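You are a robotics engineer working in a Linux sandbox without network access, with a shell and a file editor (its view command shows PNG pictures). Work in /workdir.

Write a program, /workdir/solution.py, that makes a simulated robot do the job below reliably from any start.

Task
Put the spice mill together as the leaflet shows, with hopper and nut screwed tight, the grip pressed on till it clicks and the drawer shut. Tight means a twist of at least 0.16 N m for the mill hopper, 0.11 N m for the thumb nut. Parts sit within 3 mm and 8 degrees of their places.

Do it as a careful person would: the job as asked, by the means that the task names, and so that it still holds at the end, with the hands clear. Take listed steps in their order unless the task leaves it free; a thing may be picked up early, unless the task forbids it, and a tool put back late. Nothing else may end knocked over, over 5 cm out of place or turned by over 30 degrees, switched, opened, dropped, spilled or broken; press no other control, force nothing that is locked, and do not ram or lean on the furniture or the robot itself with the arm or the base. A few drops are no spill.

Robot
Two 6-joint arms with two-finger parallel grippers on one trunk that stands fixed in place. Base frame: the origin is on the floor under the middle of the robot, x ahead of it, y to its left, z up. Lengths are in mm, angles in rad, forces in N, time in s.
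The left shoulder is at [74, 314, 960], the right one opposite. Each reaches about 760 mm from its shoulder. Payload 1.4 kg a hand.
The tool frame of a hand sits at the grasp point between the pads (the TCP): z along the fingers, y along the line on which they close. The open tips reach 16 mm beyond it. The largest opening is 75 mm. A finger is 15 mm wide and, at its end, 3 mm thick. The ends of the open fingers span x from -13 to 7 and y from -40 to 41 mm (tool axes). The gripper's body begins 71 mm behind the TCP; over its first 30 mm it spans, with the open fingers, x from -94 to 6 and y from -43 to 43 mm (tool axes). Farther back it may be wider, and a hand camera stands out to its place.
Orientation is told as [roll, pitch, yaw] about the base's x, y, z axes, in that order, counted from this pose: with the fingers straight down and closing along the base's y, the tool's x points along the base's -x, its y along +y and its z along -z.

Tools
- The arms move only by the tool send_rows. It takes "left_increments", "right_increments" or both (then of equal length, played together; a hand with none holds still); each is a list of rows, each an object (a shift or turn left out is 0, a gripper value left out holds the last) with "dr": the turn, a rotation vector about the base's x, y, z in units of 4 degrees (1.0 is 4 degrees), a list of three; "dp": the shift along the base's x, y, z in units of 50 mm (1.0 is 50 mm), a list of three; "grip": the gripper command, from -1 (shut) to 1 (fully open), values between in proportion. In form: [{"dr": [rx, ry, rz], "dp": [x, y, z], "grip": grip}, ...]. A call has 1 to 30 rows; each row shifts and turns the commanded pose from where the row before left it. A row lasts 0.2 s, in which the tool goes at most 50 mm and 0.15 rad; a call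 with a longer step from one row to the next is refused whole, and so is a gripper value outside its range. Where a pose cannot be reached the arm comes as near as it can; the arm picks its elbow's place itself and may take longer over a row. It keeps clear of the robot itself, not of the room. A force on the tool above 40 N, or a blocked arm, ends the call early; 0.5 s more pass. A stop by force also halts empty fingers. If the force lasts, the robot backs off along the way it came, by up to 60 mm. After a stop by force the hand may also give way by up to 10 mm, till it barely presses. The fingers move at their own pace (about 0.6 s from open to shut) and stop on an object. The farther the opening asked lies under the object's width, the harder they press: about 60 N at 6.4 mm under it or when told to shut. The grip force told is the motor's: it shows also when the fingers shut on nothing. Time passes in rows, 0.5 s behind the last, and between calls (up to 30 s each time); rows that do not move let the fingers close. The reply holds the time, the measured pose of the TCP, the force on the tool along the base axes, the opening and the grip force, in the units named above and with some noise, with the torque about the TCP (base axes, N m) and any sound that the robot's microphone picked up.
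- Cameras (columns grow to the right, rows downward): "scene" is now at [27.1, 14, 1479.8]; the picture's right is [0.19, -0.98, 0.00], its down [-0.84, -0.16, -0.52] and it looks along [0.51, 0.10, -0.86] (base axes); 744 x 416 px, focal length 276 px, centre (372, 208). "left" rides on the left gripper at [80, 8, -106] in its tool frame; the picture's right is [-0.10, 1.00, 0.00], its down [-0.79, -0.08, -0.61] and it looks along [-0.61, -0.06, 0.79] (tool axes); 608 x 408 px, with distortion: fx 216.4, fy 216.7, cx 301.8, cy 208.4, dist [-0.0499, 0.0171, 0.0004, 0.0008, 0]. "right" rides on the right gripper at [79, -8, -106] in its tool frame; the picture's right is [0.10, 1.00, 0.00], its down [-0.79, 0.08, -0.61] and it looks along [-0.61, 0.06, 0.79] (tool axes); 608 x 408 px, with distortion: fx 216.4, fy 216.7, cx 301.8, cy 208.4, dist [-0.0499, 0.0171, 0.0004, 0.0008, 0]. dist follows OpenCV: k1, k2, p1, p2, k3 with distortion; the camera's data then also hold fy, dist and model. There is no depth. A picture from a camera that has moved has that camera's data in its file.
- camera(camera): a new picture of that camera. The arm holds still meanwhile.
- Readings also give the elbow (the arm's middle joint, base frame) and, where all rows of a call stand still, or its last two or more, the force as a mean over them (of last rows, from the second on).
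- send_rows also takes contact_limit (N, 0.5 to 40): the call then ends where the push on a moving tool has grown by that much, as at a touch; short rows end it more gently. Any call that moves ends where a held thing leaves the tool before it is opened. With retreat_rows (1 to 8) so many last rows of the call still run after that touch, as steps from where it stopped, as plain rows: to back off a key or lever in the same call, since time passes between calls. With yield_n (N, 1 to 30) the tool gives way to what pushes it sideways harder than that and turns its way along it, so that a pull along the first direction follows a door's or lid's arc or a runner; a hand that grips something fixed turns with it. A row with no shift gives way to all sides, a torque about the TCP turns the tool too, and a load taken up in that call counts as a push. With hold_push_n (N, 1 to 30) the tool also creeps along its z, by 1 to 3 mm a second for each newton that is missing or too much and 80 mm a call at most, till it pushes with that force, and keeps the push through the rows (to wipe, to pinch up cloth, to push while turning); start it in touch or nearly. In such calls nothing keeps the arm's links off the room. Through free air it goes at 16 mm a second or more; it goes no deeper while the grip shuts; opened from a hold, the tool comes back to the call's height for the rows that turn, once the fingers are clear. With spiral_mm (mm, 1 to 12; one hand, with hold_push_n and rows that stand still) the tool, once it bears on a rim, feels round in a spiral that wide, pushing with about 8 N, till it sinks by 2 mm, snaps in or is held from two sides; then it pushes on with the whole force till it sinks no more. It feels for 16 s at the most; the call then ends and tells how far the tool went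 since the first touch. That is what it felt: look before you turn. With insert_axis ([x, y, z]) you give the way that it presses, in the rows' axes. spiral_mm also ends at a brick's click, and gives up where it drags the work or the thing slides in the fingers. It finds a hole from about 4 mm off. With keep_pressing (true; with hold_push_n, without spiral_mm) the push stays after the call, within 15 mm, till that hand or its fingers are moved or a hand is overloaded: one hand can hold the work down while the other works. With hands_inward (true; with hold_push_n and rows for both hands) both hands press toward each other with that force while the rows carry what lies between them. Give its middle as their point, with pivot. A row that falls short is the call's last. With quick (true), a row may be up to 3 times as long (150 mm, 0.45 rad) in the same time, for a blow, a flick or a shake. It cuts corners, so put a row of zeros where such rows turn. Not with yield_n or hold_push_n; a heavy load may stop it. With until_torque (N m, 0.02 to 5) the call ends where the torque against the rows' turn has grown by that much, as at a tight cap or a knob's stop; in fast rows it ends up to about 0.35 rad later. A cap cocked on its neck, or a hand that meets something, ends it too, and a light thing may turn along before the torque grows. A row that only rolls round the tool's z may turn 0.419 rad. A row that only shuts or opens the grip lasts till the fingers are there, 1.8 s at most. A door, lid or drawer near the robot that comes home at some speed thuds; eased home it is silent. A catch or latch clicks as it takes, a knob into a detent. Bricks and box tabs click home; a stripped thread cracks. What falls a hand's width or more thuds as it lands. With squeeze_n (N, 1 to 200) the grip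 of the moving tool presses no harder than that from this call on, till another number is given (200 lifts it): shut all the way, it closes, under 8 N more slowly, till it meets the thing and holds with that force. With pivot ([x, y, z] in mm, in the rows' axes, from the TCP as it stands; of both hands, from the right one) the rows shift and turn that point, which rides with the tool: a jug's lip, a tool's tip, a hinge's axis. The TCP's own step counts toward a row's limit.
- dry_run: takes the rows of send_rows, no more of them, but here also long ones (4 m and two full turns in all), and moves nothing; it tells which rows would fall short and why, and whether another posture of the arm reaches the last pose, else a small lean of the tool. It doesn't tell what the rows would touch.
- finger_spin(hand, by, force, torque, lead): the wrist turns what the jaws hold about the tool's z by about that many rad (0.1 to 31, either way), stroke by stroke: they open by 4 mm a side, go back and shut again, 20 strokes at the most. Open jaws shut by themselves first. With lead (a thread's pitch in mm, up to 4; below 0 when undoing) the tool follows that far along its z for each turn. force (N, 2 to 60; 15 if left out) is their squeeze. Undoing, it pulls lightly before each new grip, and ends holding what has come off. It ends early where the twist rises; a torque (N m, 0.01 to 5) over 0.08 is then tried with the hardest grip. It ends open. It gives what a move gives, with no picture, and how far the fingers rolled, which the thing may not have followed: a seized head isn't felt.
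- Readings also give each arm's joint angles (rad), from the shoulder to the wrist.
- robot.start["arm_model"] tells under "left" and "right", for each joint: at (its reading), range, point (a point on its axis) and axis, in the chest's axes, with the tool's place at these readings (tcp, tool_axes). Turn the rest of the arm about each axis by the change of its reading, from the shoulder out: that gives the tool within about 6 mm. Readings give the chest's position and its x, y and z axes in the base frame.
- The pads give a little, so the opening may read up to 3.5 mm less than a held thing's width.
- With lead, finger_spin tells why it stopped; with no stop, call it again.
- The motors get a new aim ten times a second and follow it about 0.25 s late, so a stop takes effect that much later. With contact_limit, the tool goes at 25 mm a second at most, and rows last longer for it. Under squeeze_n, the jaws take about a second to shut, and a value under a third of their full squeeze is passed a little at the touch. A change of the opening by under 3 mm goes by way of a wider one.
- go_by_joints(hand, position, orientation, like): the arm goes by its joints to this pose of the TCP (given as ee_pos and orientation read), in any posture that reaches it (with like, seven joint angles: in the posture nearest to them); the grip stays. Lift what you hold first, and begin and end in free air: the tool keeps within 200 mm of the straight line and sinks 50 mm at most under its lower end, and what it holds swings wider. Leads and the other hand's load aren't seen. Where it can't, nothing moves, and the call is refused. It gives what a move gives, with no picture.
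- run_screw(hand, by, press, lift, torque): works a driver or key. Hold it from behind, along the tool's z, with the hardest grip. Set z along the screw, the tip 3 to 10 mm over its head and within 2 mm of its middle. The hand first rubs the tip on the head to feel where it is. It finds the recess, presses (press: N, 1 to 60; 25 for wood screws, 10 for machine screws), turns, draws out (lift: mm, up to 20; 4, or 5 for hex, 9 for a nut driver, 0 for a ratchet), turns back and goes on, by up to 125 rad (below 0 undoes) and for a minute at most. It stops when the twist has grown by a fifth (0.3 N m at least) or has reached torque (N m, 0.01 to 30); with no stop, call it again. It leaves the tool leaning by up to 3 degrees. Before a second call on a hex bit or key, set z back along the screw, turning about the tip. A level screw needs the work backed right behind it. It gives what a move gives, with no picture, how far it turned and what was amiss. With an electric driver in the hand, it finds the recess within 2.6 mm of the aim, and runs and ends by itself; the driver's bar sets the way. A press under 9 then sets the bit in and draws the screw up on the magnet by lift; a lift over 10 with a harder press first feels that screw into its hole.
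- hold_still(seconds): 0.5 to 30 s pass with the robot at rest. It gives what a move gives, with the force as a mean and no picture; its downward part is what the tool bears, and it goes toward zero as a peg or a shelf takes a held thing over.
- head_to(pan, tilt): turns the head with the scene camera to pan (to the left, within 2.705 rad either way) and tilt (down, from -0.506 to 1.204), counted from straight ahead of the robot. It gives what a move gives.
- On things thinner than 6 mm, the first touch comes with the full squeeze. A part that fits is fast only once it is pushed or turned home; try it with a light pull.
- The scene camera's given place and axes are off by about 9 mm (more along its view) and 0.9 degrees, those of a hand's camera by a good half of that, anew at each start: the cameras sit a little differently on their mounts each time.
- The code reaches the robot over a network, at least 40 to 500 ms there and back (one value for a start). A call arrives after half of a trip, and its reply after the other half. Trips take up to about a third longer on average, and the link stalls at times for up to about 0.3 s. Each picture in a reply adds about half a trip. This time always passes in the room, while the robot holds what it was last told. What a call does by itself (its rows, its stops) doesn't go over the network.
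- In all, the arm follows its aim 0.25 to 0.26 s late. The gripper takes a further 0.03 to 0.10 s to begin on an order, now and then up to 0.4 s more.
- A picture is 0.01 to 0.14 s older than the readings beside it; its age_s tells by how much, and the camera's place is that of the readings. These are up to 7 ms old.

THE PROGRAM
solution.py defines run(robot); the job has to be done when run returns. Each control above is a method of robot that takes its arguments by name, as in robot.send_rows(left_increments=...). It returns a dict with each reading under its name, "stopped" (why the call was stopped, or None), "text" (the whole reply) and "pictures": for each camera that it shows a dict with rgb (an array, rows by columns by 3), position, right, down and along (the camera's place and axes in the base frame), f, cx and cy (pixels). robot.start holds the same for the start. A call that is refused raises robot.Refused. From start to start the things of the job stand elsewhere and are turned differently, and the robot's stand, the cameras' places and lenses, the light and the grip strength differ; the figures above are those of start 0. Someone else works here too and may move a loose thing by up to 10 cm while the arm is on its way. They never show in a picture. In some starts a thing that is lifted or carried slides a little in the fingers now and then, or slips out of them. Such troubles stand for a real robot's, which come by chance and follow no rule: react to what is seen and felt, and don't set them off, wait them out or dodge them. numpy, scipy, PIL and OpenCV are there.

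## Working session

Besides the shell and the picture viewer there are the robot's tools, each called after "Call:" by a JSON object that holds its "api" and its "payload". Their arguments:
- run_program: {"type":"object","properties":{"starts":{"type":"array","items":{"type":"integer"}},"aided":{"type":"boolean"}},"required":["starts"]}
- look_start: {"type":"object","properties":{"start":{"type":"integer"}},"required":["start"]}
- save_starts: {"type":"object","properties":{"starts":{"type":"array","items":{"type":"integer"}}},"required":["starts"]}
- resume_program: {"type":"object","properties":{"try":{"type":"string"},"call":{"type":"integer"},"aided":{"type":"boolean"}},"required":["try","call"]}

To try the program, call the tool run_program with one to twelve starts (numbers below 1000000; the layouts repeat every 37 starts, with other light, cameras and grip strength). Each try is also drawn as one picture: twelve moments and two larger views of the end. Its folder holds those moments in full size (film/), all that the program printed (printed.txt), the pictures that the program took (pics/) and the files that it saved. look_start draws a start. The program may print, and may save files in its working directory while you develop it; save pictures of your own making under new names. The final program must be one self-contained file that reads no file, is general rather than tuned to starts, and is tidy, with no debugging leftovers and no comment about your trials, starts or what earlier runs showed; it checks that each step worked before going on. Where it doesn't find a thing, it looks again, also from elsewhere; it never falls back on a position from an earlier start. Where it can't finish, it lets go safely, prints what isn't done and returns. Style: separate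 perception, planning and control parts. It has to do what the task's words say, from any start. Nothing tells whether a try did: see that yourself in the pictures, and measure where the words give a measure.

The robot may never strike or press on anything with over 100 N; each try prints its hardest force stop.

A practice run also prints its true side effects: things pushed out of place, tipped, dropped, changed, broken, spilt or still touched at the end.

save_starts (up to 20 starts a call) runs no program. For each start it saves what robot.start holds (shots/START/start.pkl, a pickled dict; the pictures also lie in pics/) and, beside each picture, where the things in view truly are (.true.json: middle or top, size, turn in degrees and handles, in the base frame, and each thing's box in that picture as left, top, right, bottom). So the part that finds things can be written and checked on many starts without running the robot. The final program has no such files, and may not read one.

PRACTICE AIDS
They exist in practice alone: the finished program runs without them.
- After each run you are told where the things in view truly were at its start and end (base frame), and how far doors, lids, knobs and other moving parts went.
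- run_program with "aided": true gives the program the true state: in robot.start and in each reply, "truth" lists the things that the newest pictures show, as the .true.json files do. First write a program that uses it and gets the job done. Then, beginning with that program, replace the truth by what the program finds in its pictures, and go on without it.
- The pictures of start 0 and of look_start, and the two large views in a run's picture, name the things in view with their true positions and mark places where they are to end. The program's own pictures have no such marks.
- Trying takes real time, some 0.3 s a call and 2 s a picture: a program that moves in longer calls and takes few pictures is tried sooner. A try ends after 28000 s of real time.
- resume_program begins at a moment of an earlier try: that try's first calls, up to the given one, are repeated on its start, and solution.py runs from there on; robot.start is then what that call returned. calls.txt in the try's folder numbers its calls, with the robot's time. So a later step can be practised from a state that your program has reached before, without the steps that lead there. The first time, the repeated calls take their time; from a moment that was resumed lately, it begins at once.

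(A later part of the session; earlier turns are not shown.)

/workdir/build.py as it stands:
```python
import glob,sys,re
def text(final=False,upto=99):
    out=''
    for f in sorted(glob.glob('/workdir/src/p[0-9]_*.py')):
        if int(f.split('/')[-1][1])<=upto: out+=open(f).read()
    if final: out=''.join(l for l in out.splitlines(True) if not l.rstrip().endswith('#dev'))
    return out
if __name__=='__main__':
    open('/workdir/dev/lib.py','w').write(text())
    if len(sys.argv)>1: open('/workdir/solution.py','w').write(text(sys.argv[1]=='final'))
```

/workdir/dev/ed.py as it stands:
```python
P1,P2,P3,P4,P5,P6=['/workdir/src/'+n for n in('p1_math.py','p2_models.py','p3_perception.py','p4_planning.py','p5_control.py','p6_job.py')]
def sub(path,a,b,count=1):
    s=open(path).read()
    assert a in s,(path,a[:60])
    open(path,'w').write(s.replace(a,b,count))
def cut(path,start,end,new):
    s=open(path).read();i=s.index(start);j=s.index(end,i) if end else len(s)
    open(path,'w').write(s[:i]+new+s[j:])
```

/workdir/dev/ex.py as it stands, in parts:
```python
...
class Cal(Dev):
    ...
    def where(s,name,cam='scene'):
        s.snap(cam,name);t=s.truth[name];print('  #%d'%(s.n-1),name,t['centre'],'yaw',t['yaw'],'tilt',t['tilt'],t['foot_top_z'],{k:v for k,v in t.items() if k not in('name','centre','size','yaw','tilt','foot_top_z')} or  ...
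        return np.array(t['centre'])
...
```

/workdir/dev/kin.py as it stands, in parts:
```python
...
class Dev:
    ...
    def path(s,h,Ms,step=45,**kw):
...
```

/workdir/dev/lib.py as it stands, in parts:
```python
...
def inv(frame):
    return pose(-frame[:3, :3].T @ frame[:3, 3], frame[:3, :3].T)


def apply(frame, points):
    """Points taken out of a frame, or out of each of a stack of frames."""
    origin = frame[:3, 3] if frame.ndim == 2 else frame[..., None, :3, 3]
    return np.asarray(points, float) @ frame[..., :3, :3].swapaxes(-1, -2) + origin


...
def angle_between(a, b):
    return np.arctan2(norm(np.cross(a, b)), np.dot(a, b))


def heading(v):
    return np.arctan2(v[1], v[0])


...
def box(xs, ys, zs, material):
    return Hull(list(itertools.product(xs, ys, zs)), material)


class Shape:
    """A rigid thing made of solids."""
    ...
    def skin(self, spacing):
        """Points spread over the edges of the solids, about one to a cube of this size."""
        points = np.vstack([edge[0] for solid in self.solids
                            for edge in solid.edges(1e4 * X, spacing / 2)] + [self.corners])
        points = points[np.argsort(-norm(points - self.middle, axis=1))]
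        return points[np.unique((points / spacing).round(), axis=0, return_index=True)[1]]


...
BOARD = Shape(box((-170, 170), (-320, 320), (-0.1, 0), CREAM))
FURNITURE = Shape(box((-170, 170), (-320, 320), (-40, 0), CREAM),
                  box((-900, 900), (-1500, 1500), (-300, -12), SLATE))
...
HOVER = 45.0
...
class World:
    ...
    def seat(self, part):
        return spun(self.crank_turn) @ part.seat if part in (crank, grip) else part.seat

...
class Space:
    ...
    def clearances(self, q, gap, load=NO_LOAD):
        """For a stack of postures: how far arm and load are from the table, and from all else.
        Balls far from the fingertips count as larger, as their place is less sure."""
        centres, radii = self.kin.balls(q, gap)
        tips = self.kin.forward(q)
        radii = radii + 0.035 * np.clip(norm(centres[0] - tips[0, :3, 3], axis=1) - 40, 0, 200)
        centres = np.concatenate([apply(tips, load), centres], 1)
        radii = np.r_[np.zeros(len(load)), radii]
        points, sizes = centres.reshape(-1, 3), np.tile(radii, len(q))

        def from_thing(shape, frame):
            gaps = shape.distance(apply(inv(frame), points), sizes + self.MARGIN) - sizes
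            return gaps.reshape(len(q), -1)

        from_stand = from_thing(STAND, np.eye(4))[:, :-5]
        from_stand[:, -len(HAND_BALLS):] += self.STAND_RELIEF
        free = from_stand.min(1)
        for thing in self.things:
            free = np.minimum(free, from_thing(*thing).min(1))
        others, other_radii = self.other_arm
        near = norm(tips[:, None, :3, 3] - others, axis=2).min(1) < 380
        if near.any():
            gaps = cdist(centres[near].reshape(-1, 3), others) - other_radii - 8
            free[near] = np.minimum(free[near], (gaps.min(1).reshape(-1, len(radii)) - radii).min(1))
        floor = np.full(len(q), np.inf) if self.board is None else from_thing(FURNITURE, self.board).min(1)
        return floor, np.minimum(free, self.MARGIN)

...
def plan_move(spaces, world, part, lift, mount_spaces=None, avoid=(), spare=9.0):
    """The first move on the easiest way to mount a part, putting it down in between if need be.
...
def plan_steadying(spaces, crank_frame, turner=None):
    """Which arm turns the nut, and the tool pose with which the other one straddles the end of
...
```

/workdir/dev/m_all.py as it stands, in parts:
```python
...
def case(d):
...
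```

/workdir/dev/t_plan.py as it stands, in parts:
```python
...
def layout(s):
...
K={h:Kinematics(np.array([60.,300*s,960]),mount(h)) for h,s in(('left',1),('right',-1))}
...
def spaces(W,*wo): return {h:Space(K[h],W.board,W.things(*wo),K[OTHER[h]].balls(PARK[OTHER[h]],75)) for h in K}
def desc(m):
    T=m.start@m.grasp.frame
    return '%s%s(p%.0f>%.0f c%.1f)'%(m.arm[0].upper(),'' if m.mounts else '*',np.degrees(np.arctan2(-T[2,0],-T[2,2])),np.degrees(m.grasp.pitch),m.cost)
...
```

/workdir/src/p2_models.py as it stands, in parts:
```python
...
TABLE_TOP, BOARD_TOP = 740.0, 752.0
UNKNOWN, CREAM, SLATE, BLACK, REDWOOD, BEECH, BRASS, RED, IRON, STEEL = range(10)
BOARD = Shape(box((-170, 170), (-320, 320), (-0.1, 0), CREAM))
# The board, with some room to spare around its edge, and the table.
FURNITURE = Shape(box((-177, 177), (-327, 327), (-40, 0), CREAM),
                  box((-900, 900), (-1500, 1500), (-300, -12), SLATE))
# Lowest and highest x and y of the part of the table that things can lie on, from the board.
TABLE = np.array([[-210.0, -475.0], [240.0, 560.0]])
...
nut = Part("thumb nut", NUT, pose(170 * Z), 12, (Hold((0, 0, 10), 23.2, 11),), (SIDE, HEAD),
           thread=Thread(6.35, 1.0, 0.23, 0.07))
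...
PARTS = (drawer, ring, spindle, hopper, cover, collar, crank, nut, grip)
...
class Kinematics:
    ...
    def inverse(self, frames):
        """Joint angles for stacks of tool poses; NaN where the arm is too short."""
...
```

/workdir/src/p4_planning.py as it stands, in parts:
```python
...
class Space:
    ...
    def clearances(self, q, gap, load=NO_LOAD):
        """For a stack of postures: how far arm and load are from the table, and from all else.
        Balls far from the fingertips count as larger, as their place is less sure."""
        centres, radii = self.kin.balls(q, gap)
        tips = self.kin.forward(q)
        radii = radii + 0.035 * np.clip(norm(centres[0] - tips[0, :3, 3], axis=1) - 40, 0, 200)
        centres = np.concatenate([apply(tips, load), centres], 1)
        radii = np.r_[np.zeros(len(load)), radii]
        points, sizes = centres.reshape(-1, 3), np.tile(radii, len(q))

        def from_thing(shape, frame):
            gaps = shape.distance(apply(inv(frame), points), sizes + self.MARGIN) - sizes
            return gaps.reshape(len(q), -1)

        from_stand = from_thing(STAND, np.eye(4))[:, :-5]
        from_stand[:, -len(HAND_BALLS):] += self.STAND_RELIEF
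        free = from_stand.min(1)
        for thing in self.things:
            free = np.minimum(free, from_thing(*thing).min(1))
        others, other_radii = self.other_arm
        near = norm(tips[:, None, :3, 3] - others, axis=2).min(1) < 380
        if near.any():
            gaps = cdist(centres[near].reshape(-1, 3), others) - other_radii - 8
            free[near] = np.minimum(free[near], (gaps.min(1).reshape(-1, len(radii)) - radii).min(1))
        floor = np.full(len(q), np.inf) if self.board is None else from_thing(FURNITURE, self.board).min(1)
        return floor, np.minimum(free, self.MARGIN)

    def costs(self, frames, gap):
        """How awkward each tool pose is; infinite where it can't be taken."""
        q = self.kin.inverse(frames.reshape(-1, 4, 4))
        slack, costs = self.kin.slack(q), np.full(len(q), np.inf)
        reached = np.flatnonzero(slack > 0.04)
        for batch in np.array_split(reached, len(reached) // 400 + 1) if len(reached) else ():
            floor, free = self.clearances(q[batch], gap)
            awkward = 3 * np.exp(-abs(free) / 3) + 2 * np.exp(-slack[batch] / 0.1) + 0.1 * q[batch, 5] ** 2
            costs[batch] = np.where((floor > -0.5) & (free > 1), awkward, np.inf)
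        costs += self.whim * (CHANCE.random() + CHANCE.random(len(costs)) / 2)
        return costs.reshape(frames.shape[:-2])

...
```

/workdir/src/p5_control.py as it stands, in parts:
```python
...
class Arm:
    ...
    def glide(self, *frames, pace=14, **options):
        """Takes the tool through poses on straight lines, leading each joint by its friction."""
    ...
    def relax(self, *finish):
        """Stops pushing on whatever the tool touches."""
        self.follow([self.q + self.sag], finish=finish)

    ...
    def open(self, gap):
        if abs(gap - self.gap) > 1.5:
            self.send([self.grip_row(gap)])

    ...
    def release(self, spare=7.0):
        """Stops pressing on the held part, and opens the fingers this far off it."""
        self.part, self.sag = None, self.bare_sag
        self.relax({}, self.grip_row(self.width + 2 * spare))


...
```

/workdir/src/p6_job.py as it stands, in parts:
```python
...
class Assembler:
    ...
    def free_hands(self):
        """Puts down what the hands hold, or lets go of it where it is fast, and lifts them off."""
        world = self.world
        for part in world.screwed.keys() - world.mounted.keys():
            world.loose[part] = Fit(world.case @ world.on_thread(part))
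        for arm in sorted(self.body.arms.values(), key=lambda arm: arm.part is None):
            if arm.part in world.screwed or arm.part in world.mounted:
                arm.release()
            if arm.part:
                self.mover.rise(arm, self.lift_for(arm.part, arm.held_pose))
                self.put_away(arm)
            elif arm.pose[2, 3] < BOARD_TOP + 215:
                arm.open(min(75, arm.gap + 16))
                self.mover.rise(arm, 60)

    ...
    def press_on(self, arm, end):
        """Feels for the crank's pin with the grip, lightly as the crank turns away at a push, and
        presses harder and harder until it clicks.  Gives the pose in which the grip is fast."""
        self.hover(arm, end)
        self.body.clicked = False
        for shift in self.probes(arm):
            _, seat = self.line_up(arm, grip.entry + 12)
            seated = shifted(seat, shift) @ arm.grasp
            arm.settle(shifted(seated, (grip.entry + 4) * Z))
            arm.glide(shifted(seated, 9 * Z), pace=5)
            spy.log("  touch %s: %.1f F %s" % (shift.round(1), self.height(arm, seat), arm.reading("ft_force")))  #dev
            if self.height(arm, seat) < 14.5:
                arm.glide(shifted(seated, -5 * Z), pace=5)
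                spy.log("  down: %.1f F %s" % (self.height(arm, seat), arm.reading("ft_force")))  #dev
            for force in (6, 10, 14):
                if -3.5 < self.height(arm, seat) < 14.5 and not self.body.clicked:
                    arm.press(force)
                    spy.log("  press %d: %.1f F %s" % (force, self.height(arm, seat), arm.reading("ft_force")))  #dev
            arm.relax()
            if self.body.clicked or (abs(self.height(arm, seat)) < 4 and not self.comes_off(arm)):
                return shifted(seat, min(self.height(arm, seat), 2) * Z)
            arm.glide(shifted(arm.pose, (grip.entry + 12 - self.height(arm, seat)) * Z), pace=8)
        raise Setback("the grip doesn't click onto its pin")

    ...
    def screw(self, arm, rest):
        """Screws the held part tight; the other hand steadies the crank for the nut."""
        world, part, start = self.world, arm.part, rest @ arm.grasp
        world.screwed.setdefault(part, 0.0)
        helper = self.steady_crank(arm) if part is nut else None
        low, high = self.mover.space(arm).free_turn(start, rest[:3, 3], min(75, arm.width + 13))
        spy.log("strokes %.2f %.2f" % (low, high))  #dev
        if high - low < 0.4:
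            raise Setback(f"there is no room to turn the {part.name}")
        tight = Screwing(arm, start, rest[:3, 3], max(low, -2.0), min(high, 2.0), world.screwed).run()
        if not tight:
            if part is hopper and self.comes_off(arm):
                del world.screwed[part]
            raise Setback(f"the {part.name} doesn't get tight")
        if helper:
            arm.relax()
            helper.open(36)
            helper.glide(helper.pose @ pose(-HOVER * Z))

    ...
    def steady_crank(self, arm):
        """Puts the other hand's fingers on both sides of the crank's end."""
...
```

```bash
cd /workdir && python3 - <<'E'
import sys; sys.path.insert(0,'dev')
from ed import *
sub(P6,'''        """Screws the held part tight; the other hand steadies the crank for the nut."""''','''        """Screws the held part tight.  For the nut the other hand steadies the crank, and afterwards
        takes it back by as much as it has given way."""''')
sub(P6,'''        helper = self.steady_crank(arm) if part is nut else None
''','''        helper = self.steady_crank(arm) if part is nut else None
        steadied = helper and helper.pose
''')
sub(P6,'''            arm.relax()
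            helper.open(36)
''','''            arm.release()
            helper.glide(steadied, pace=6)
            helper.open(36)
''')
E
python3 build.py dev && python3 dev/names.py | grep -v "unused local"; cat dev/par.sh; time bash dev/par.sh t_plan.py 2>&1 | tail -45 | cut -c1-220
```

```text
stored, never read set()
unknown attribute sum 792
lines 2663 longest 117
cd /workdir; python3 build.py; cd dev; export OMP_NUM_THREADS=1 OPENBLAS_NUM_THREADS=1
f=$1; shift
python3 $f 0 "$@" > o1.txt 2>&1 &
python3 $f 1 "$@" > o2.txt 2>&1
wait; cat o1.txt o2.txt
 0 dra:R*(p30>30 c3.5)11L(p30>30 c0.3)22 out38 l(g34 s90 p45)>0  8s
 2 aside:covR*(p30>30 c3.2) aside:thuL*(p30>30 c3.1) dra:R(p40>30 c0.6)12 out38 r(g34 s90 p45)>0  10s
 4 dra:R*(p30>30 c3.6)11L(p30>30 c0.3)22 out38 l(g34 s90 p45)>0  9s
 6 dra:R(p30>30 c0.2)12 out38 l(g34 s90 p45)>0  8s
 8 aside:rinR*(p30>30 c3.2) dra:R(p30>30 c4.0)13 out64 r(g34 s90 p45)>0  10s
10 dra:R(p30>30 c0.3)12 out38 r(g34 s90 p45)>0  8s
12 dra:L*(p30>30 c3.5)21R(p30>30 c0.4)12 out38 l(g34 s90 p45)>0  11s
14 dra:L(p15>15 c1.6)22 out52 r(g34 s90 p45)>0  6s
16 aside:craR*(p30>30 c3.1) dra:L(p30>30 c1.3)22 out38 l(g34 s90 p45)>0  8s
18 dra:R(p30>30 c0.3)12 out38 l(g34 s90 p45)>0  9s
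20 aside:griL*(p30>30 c3.1) dra:R(p8>15 c3.4)12 out52 r(g34 s90 p45)>0  9s
22 dra:L(p15>15 c1.6)22 out52 r(g34 s-107 p-15)>0  10s
24 aside:thuL*(p30>30 c3.1) dra:L(p15>15 c1.6)22 out52 l(g34 s90 p45)>0  8s
26 aside:griR*(p30>30 c3.1) dra:L(p-0>0 c4.8)12 out64 r(g34 s-107 p-15)>0  7s
28 dra:R(p30>30 c1.6)12 out52 l(g34 s90 p45)>0  6s
30 aside:covR*(p30>30 c3.5) dra:R(p30>30 c0.2)12 out38 l(g34 s90 p45)>0  9s
32 aside:colL*(p30>30 c3.2) aside:thuL*(p30>30 c3.1) dra:R(p30>30 c1.3)12 out38 l(g34 s90 p45)>0  8s
34 aside:covR*(p30>30 c3.6) dra:L(p15>15 c1.6)22 out52 r(g34 s-107 p-15)>0  10s
36 aside:covR*(p30>30 c3.1) dra:L(p30>30 c0.1)22 out38 r(g34 s90 p45)>0  10s
 1 aside:thuL*(p30>30 c3.2) dra:L(p15>15 c1.5)12 out52 l(g34 s90 p45)>0  9s
 3 dra:L(p15>15 c2.8)22 out52 r(g0 s-150 p0)>0  8s
 5 dra:R(p30>30 c1.6)12 out38 l(g34 s90 p45)>0  8s
 7 aside:craR*(p30>30 c3.1) dra:R*(p36>30 c4.1)12L(p30>30 c0.3)22 out38 l(g34 s90 p45)>0 push rin:L(p30>30 c0.7)12 spi:L(p30>30 c0.1)22 hop:L(p45>45 c2.3)12 cov:L(p10>30 c0.7)12 col:L(p-12>30 c1.0)12 cra:<0>R*(p30>30 c5.
 9 aside:griR*(p30>30 c3.1) dra:R(p15>15 c0.7)11 out38 r(g34 s-90 p0)>0  5s
11 dra:nR*(p24>15 c13.0)11nR(p30>30 c8.2)11 out52 r(g0 s30 p30)>0  11s
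13 dra:R(p15>15 c1.6)12 out52 l(g34 s90 p45)>0  6s
15 dra:R(p30>30 c1.6)12 out38 l(g34 s90 p45)>0  9s
17 aside:colL*(p30>30 c3.5) aside:griL*(p30>30 c3.4) dra:L(p15>15 c1.6)22 out52 r(g0 s150 p30)>0  11s
19 aside:griL*(p-0>0 c4.1) dra:R*(p-0>0 c5.7)12L(p15>15 c1.6)22 out52 r(g34 s-90 p0)>0  9s
21 aside:thuR*(p30>30 c3.1) dra:R(p30>30 c1.7)12 out38 l(g34 s90 p45)>0  7s
23 dra:R(p30>30 c1.5)12 out52 l(g34 s90 p45)>0  9s
25 aside:colL*(p30>30 c3.1) dra:R*(p45>45 c5.7)12L(p30>30 c0.2)12 out38 r(g34 s90 p45)>0 push rin:L(p45>45 c0.9)12 spi:L(p45>45 c0.5)22 hop:L(p39>60 c3.3)12 cov:R(p45>45 c0.7)22 col:L(p45>45 c0.5)12 cra:<-150>R*(p23>-15 
27 aside:griR*(p30>30 c3.2) dra:R(p6>15 c3.2)12 out52 l(g34 s90 p45)>0  11s
29 dra:L(p-0>0 c4.9)12 out64 r(g34 s-107 p-15)>0  7s
31 dra:R*(p30>30 c8.2)11L(p30>30 c0.1)22 out38 l(g34 s90 p45)>0  8s
33 aside:colL*(p30>30 c3.1) aside:griL*(p30>30 c3.1) dra:R(p8>0 c5.2)12 out64 l(g34 s-73 p-15)>0  10s
35 aside:covR*(p30>30 c3.1) dra:L(p15>15 c1.6)22 out52 r(g34 s-107 p-15)>0  7s
real	2m43.887s
user	5m18.319s
sys	0m5.749s
```

```bash
cd /workdir/dev && cat t_plan.py; echo "DR=$DR"
```

```text
from data import *
import json,sys
from m_fing import mount
def layout(s):
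    T={}
    for c in ['scene','left','right']:
        for t in json.load(open(f'/workdir/shots/{s}/pics/000_{c}.true.json'))['things']: T[t['name']]=t
    W=World();sp=T['burr spindle']['centre'];W.board=pose([sp[0]-90,sp[1]-160,752]);c=T['spice mill case']
    W.case=pose(np.r_[c['centre'][:2],752],about(2,np.radians(c['yaw'])))@pose([0,5,0])
    for n,p in NAMES.items():
        t=T[n];R=about(2,np.radians(t['yaw']));c=np.array(t['centre']);a=np.radians(t['tilt'])
        if t['tilt']>70: R=R@about(0,a)
        elif a: R=rot(a*np.cross(Z,board_edge(W.board,c)[1]))@R
        F=pose(c-R@p.shape.middle,R)
        if not a: F[2,3]=t['foot_top_z'][0]
        W.loose[p]=Fit(F)
    return W
K={h:Kinematics(np.array([60.,300*s,960]),mount(h)) for h,s in(('left',1),('right',-1))}
PARK={h:K[h].inverse(tool([220,500*s,1010])) for h,s in(('left',1),('right',-1))}
OTHER={'left':'right','right':'left'}
def spaces(W,*wo): return {h:Space(K[h],W.board,W.things(*wo),K[OTHER[h]].balls(PARK[OTHER[h]],75)) for h in K}
def desc(m):
    T=m.start@m.grasp.frame
    return '%s%s(p%.0f>%.0f c%.1f)'%(m.arm[0].upper(),'' if m.mounts else '*',np.degrees(np.arctan2(-T[2,0],-T[2,2])),np.degrees(m.grasp.pitch),m.cost)
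def routes(W,p,m):
    S=spaces(W)[m.arm];k=K[m.arm];a=k.inverse(shifted(m.start,HOVER*Z)@m.grasp.frame)
    r=S.route(PARK[m.arm],a,m.grasp.gap);S=spaces(W,p)[m.arm]
    b=k.inverse(shifted(m.end,(p.entry+30 if m.mounts and p is not drawer else HOVER)*Z)@m.grasp.frame)
    r2=S.route(a,b,m.grasp.hold.width,apply(inv(m.grasp.frame),p.shape.skin(15)))
    return ''.join('X' if x is None else str(len(x)) for x in(r,r2))
if __name__=='__main__':
  L=range(37) if len(sys.argv)<3 else map(int,sys.argv[2:])
  for s in list(L)[int(sys.argv[1])::2]:
    W=layout(s);o='%2d'%s;t=time.time()
    for p in PARTS[1:]:
        if W.in_lane(p.shape,W.loose[p].frame):
            m=plan_move(spaces(W,p),W,p,HOVER) or plan_move(spaces(W,p),W,p,HOVER,spare=4.5);o+=' aside:'+p.name[:3]+(desc(m) if m else '!!!')
            if m: W.loose[p]=Fit(m.end)
    for p in PARTS:
        o+=' '+p.name[:3]+':';S=spaces(W,p);G=S
        if p is crank: W.crank_turn=plan_crank_turn(S,W);o+='<%.0f>'%np.degrees(W.crank_turn)
        if p is nut:
            room,h,F,sp=plan_steadying(S,W.case@W.mounted[crank]);o+='[%s %.0f]'%(h,room);G={h:sp} if h else S
        for k in range(4):
            m=plan_move(S,W,p,HOVER,G)
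            if not m: m=plan_move(S,W,p,HOVER,G,spare=4.5);o+='n'
            if not m: o+='!!!';break
            o+=desc(m)+routes(W,p,m)
            if m.mounts: break
            F=m.end
            if abs(angle_between(F[:3,2],Z)-SIDE-0.2)<0.01: F=canonical(p,F);F=F@pose(rotation=about(0,-0.2*np.sign(F[2,1])))
            W.loose[p]=Fit(F)
        del W.loose[p];W.mounted[p]=W.seat(p)
        if p is drawer:
            S=spaces(W,p);way=drawer_way(W.case,1)@m.grasp.frame;fr=np.isfinite(S[m.arm].costs(way,75));out=88-(24,36,50)[int(fr[7])+int(fr[7:].all())];o+=' out%d'%out
            for k in range(3):
                h,g,out=plan_shutting(S,W.case,out)
                if h is None: o+=' shut!!!';break
                o+=' %s(g%.0f s%.0f p%.0f)>%.0f'%(h[0],g.gap,np.degrees(heading(-g.frame[:3,0])),np.degrees(g.pitch),out)
                if not out: break
            o+=' push'
            if os.environ.get('DR'): break
    print(o if '!' in o or 'X' in o or '<0>' not in o or len(sys.argv)>2 else o[:o.index('push')],'%.0fs'%(time.time()-t),flush=True)
DR=
```

```bash
cd /workdir/dev && grep -hE "^( 7|25) " o1.txt o2.txt
```

```text
 7 aside:craR*(p30>30 c3.1) dra:R*(p36>30 c4.1)12L(p30>30 c0.3)22 out38 l(g34 s90 p45)>0 push rin:L(p30>30 c0.7)12 spi:L(p30>30 c0.1)22 hop:L(p45>45 c2.3)12 cov:L(p10>30 c0.7)12 col:L(p-12>30 c1.0)12 cra:<0>R*(p30>30 c5.5)21L(p45>45 c2.2)12 thu:[left 10]n!!! gri:R(p30>30 c0.4)12 15s
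25 aside:colL*(p30>30 c3.1) dra:R*(p45>45 c5.7)12L(p30>30 c0.2)12 out38 r(g34 s90 p45)>0 push rin:L(p45>45 c0.9)12 spi:L(p45>45 c0.5)22 hop:L(p39>60 c3.3)12 cov:R(p45>45 c0.7)22 col:L(p45>45 c0.5)12 cra:<-150>R*(p23>-15 c11.8)12L(p45>45 c3.8)22 thu:[right 6]R(p45>45 c4.0)12 gri:R(p45>45 c1.5)12 13s
```

```bash
cd /workdir && python3 - <<'E'
import sys; sys.path.insert(0,'dev')
from ed import *
sub(P2,'''# The board, with some room to spare around its edge, and the table.
FURNITURE = Shape(box((-177, 177), (-327, 327), (-40, 0), CREAM),''','''FURNITURE = Shape(box((-170, 170), (-320, 320), (-40, 0), CREAM),''')
E
python3 build.py; cd dev; cat > /tmp/t7.py <<'E'
import sys; sys.path.insert(0,'/workdir/dev')
from t_plan import *
for s in range(37):
    W=layout(s)
    for p in PARTS:
        F=W.loose[p].frame; c=apply(inv(W.board)@F,p.shape.middle)
        lo=apply(F,p.shape.corners)[:,2].min()
        if lo<748:
            pts=apply(inv(W.board)@F,p.shape.skin(3))
            d=np.maximum(abs(pts[:,0])-170,abs(pts[:,1])-320).min()
            if d<25: print(s,p.name,c.round(),'edge gap %.1f'%d,'tilt %.0f'%np.degrees(angle_between(F[:3,2],Z)))
W=layout(7);print(W.board[:3,3])
E
python3 /tmp/t7.py
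```

```text
0 hopper [-27. 341.  20.] edge gap -13.7 tilt 16
2 drawer [-107. -333.   20.] edge gap -53.3 tilt 13
5 collar [-14. 353.  -7.] edge gap 18.3 tilt 0
6 collar [ 32. 330.   0.] edge gap -5.3 tilt 33
6 thumb nut [ -79. -342.   -1.] edge gap 10.0 tilt 0
7 drawer [  83. -335.   20.] edge gap -34.4 tilt 10
7 cover [ 40. 334.   6.] edge gap -15.5 tilt 20
7 collar [-47. 327.   1.] edge gap -7.4 tilt 43
7 thumb nut [ -87. -332.   -1.] edge gap 0.0 tilt 0
8 crank [  -5. -357.    2.] edge gap 2.5 tilt 0
9 ring burr [ 34. 332.   8.] edge gap -12.1 tilt 26
9 crank [ -50. -358.    9.] edge gap -8.9 tilt 8
10 grip [ -28. -352.    0.] edge gap 11.3 tilt 78
11 drawer [  82. -328.   21.] edge gap -44.0 tilt 10
12 cover [ 39. 344.   4.] edge gap -5.7 tilt 15
12 crank [ -31. -345.    9.] edge gap -16.3 tilt 11
14 collar [-64. 334.   2.] edge gap 8.3 tilt 90
15 thumb nut [  68. -338.   -1.] edge gap 6.0 tilt 0
16 ring burr [-96. 330.   8.] edge gap -14.2 tilt 30
16 hopper [  7. 338.  20.] edge gap -17.0 tilt 17
16 grip [  31. -345.    8.] edge gap 11.1 tilt 0
17 thumb nut [  65. -356.   -2.] edge gap 24.0 tilt 180
18 ring burr [-63. 342.   6.] edge gap -1.7 tilt 18
18 grip [ -22. -352.    8.] edge gap 18.0 tilt 0
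19 cover [ 21. 340.   5.] edge gap -9.7 tilt 16
20 drawer [ -71. -343.   19.] edge gap -27.9 tilt 8
20 hopper [176. 309.  20.] edge gap -25.2 tilt 17
21 crank [ -44. -344.   10.] edge gap -23.0 tilt 10
22 hopper [ -4. 332.  22.] edge gap -24.4 tilt 23
23 thumb nut [   8. -345.   -1.] edge gap 14.4 tilt 90
23 grip [ -97. -342.    8.] edge gap 8.0 tilt 0
24 collar [178. 263.   1.] edge gap -7.0 tilt 37
24 crank [  58. -336.    2.] edge gap -0.4 tilt 0
25 hopper [ 46. 332.  22.] edge gap -24.3 tilt 22
25 crank [ -97. -336.    5.] edge gap -1.1 tilt 38
26 cover [ 12. 338.   5.] edge gap -11.6 tilt 17
26 thumb nut [-110. -347.   -1.] edge gap 15.0 tilt 0
27 drawer [  54. -337.   20.] edge gap -40.1 tilt 9
28 hopper [ 35. 346.  19.] edge gap -8.1 tilt 14
31 ring burr [ 92. 350.   0.] edge gap 9.0 tilt 0
31 collar [-77. 334.   2.] edge gap 8.1 tilt 90
31 crank [-110. -332.   11.] edge gap -21.4 tilt 17
31 thumb nut [ -38. -348.   -1.] edge gap 12.5 tilt 90
33 drawer [ -90. -329.   20.] edge gap -49.6 tilt 14
33 crank [  73. -335.    5.] edge gap -2.4 tilt 44
34 crank [  45. -338.    2.] edge gap 2.2 tilt 0
34 thumb nut [ -45. -355.   -1.] edge gap 23.0 tilt 0
35 ring burr [ 86. 336.   6.] edge gap -7.9 tilt 22
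35 collar [177. 291.   2.] edge gap -7.0 tilt 47
35 grip [  -2. -330.    8.] edge gap -3.9 tilt 0
36 crank [  65. -335.   11.] edge gap -30.9 tilt 12
[424.  31. 752.]
```

```bash
cd /workdir/dev && python3 rp.py ../v/a.png 2 600 "thumb nut" 033_start155:58,62
```

```text
(no output)
```

View /workdir/v/a.png

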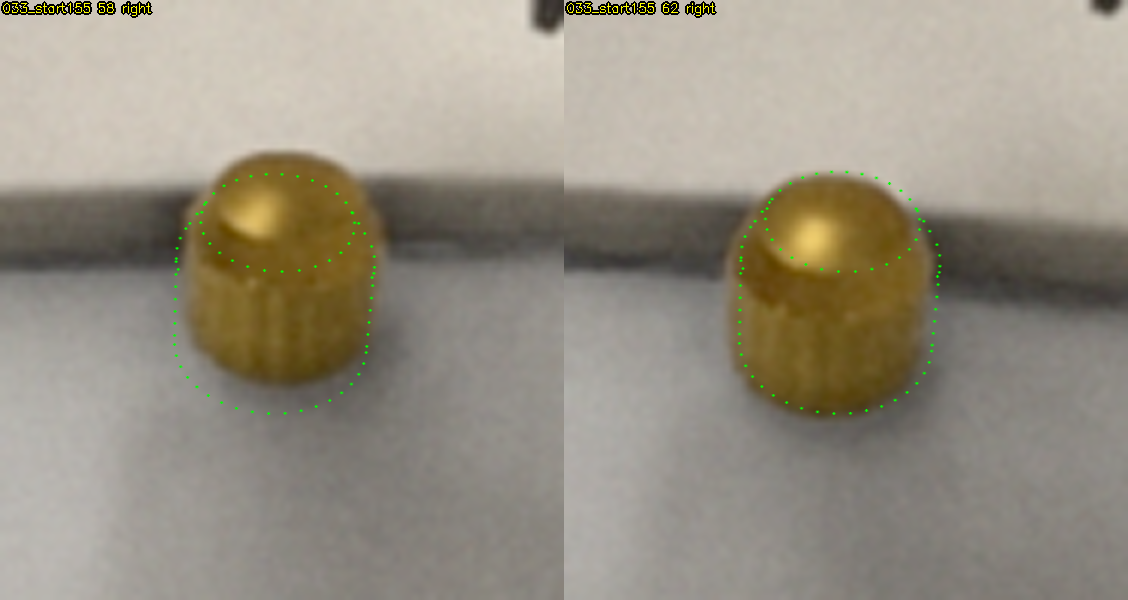

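```bash
cd /workdir && grep -n "FURNITURE" src/*.py dev/*.py | grep -v "^dev/lib" ; python3 - <<'E'
import sys; sys.path.insert(0,'dev')
from ed import *
sub(P4,'''        floor = np.full(len(q), np.inf) if self.board is None else from_thing(FURNITURE, self.board).min(1)
        return floor, np.minimum(free, self.MARGIN)''','''        if self.board is None:
            return np.full(len(q), np.inf), np.minimum(free, self.MARGIN)
        lowest, from_board = centres[..., 2] - radii, from_thing(SLAB, self.board)
        from_edge = np.where(lowest < BOARD_TOP - 3.5, from_board, self.MARGIN).min(1)
        return np.minimum(from_board, lowest - TABLE_TOP).min(1), np.minimum(free, from_edge.clip(None, self.MARGIN))''')
E
```

```text
src/p2_models.py:11:FURNITURE = Shape(box((-170, 170), (-320, 320), (-40, 0), CREAM),
src/p4_planning.py:105:        floor = np.full(len(q), np.inf) if self.board is None else from_thing(FURNITURE, self.board).min(1)
```

```bash
cd /workdir && python3 - <<'E'
import sys; sys.path.insert(0,'dev')
from ed import *
cut(P2,'FURNITURE = Shape(','# Lowest and highest','SLAB = Shape(box((-170, 170), (-320, 320), (-40, 0), CREAM))\n')
cut(P4,'''        if self.board is None:
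            return np.full(len(q), np.inf)''','''    def costs(self''','''        lowest = centres[..., 2] - radii
        floor = (lowest - TABLE_TOP).min(1)
        if self.board is not None:
            from_board = from_thing(SLAB, self.board)
            floor = np.minimum(floor, from_board.min(1))
            free = np.minimum(free, np.where(lowest < BOARD_TOP - 3.5, from_board, np.inf).min(1))
        return floor, np.minimum(free, self.MARGIN)

''')
sub(P4,'''        """For a stack of postures: how far arm and load are from the table, and from all else.
        Balls far''','''        """For a stack of postures: how far arm and load are from the floor under them, and from all
        else, which includes the board's edge.  Balls far''')
E
sed -n 80,112p src/p4_planning.py; python3 build.py dev;  time bash dev/par.sh t_plan.py 2>&1 | grep -E "push|Error|error" | cut -c1-400
```

```text
    def clearances(self, q, gap, load=NO_LOAD):
        """For a stack of postures: how far arm and load are from the floor under them, and from all
        else, which includes the board's edge.  Balls far from the fingertips count as larger, as their place is less sure."""
        centres, radii = self.kin.balls(q, gap)
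        tips = self.kin.forward(q)
        radii = radii + 0.035 * np.clip(norm(centres[0] - tips[0, :3, 3], axis=1) - 40, 0, 200)
        centres = np.concatenate([apply(tips, load), centres], 1)
        radii = np.r_[np.zeros(len(load)), radii]
        points, sizes = centres.reshape(-1, 3), np.tile(radii, len(q))

        def from_thing(shape, frame):
            gaps = shape.distance(apply(inv(frame), points), sizes + self.MARGIN) - sizes
            return gaps.reshape(len(q), -1)

        from_stand = from_thing(STAND, np.eye(4))[:, :-5]
        from_stand[:, -len(HAND_BALLS):] += self.STAND_RELIEF
        free = from_stand.min(1)
        for thing in self.things:
            free = np.minimum(free, from_thing(*thing).min(1))
        others, other_radii = self.other_arm
        near = norm(tips[:, None, :3, 3] - others, axis=2).min(1) < 380
        if near.any():
            gaps = cdist(centres[near].reshape(-1, 3), others) - other_radii - 8
            free[near] = np.minimum(free[near], (gaps.min(1).reshape(-1, len(radii)) - radii).min(1))
        lowest = centres[..., 2] - radii
        floor = (lowest - TABLE_TOP).min(1)
        if self.board is not None:
            from_board = from_thing(SLAB, self.board)
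            floor = np.minimum(floor, from_board.min(1))
            free = np.minimum(free, np.where(lowest < BOARD_TOP - 3.5, from_board, np.inf).min(1))
        return floor, np.minimum(free, self.MARGIN)

25 aside:colL*(p30>30 c3.1) dra:R*(p45>45 c5.7)12L(p30>30 c0.2)12 out38 r(g34 s90 p45)>0 push rin:L(p45>45 c0.9)12 spi:L(p45>45 c0.5)22 hop:L(p39>60 c3.3)12 cov:R(p45>45 c0.7)22 col:L(p45>45 c0.5)12 cra:<-150>R*(p23>-15 c11.8)12L(p45>45 c3.8)22 thu:[right 6]R(p45>45 c4.0)12 gri:R(p45>45 c1.5)12 16s
real	3m0.908s
user	5m44.002s
sys	0m6.014s
```

```bash
cd /workdir && python3 - <<'E'
import sys; sys.path.insert(0,'dev')
from ed import *
sub(P4,'''        else, which includes the board's edge.  Balls far from the fingertips count as larger, as their place is less sure."""''','''        else, which includes the board's edge.  Balls far from the fingertips count as larger, as
        their place is less sure."""''')
E
python3 build.py dev; cd dev; python3 t_plan.py 0 7 | cut -c1-400; cat > /tmp/t7.py <<'E'
import sys; sys.path.insert(0,'/workdir/dev')
from t_plan import *
W=layout(7)
for p in PARTS[:-2]: del W.loose[p];W.mounted[p]=W.seat(p)
S=spaces(W,nut);room,h,F,sp=plan_steadying(S,W.case@W.mounted[crank])
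m=plan_move(S,W,nut,HOVER,{h:sp});T=m.start@m.grasp.frame
print(desc(m),np.degrees(heading(-T[:3,0])),S[m.arm].clearances(K[m.arm].inverse(T)[None],m.grasp.gap))
E
python3 /tmp/t7.py
```

```text
 7 aside:craR*(p30>30 c3.1) dra:R*(p36>30 c4.1)12L(p30>30 c0.3)22 out38 l(g34 s90 p45)>0 push rin:L(p30>30 c0.7)12 spi:L(p30>30 c0.1)22 hop:L(p45>45 c2.3)12 cov:L(p10>30 c0.7)12 col:L(p-13>30 c0.7)12 cra:<0>R*(p30>30 c5.5)21L(p45>45 c2.2)12 thu:[left 10]R*(p30>30 c6.4)12L(p30>30 c2.2)22 gri:R(p30>30 c0.4)12 15s
R*(p30>30 c6.4) -80.0 (array([0.13]), array([4.23]))
```

```bash
cd /workdir && python3 - <<'E'
import sys; sys.path.insert(0,'dev')
from ed import *
cut(P4,'''        lowest = centres[..., 2] - radii
''','''        return floor, np.minimum(free, self.MARGIN)''','''        floor = (centres[..., 2] - radii - TABLE_TOP).min(1)
        if self.board is not None:
            from_board = from_thing(SLAB, self.board)
            beside = (abs(apply(inv(self.board), centres)[..., :2]) > SLAB.high[:2]).any(-1)
            floor = np.minimum(floor, from_board.min(1))
            free = np.minimum(free, np.where(beside, from_board, np.inf).min(1))
''')
E
python3 build.py dev; cd dev; python3 /tmp/t7.py; cd ..; cp dev/o1.txt /tmp/o1_old.txt; cp dev/o2.txt /tmp/o2_old.txt; time bash dev/par.sh t_plan.py $(seq 0 36) > /tmp/plan_new.txt 2>&1; grep -E '!|X|:n|\]n' /tmp/plan_new.txt | cut -c1-400; python3 - <<'E'
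import re
for l in open('/tmp/plan_new.txt'):
    big=[m for m in re.findall(r'(\w\w\w):(?:<[^>]*>|\[[^\]]*\])?n?([LR]\*?\(p-?\d+>-?\d+ c([\d.]+)\))',l) if float(m[2])>6.5]
    if big: print(l[:2],[(b[0],b[1]) for b in big])
E
```

```text
R*(p30>30 c6.4) 84.99999999999999 (array([3.4]), array([4.42]))
11 dra:nR*(p24>15 c13.0)11nR(p30>30 c8.2)11 out52 r(g0 s30 p30)>0 push rin:L(p30>30 c0.5)12 spi:L(p30>30 c0.1)21 hop:L(p30>30 c1.8)12 cov:L(p30>30 c0.3)12 col:L(p30>30 c0.1)12 cra:<0>R*(p45>45 c9.4)11R(p30>30 c1.9)12 thu:[right 10]R(p45>45 c2.2)12 gri:R(p45>45 c0.5)12 13s
 2 [('cra', 'R*(p30>30 c7.1)')]
 8 [('cra', 'R*(p30>30 c7.2)')]
20 [('cra', 'R*(p15>15 c6.9)')]
24 [('cra', 'R*(p30>30 c9.6)')]
32 [('cra', 'R*(p30>30 c8.1)')]
34 [('cra', 'R*(p30>30 c9.0)')]
36 [('cra', 'R*(p42>30 c7.5)')]
11 [('dra', 'R*(p24>15 c13.0)'), ('cra', 'R*(p45>45 c9.4)')]
17 [('cra', 'L*(p30>30 c6.8)'), ('thu', 'L*(p45>-135 c9.6)')]
23 [('thu', 'R*(p30>120 c6.8)')]
25 [('cra', 'R*(p23>-15 c11.8)')]
31 [('dra', 'R*(p30>30 c8.2)'), ('thu', 'R*(p30>-60 c7.2)')]
33 [('cra', 'R(p1>45 c9.3)')]
real	3m29.908s
user	6m42.181s
sys	0m6.774s
```

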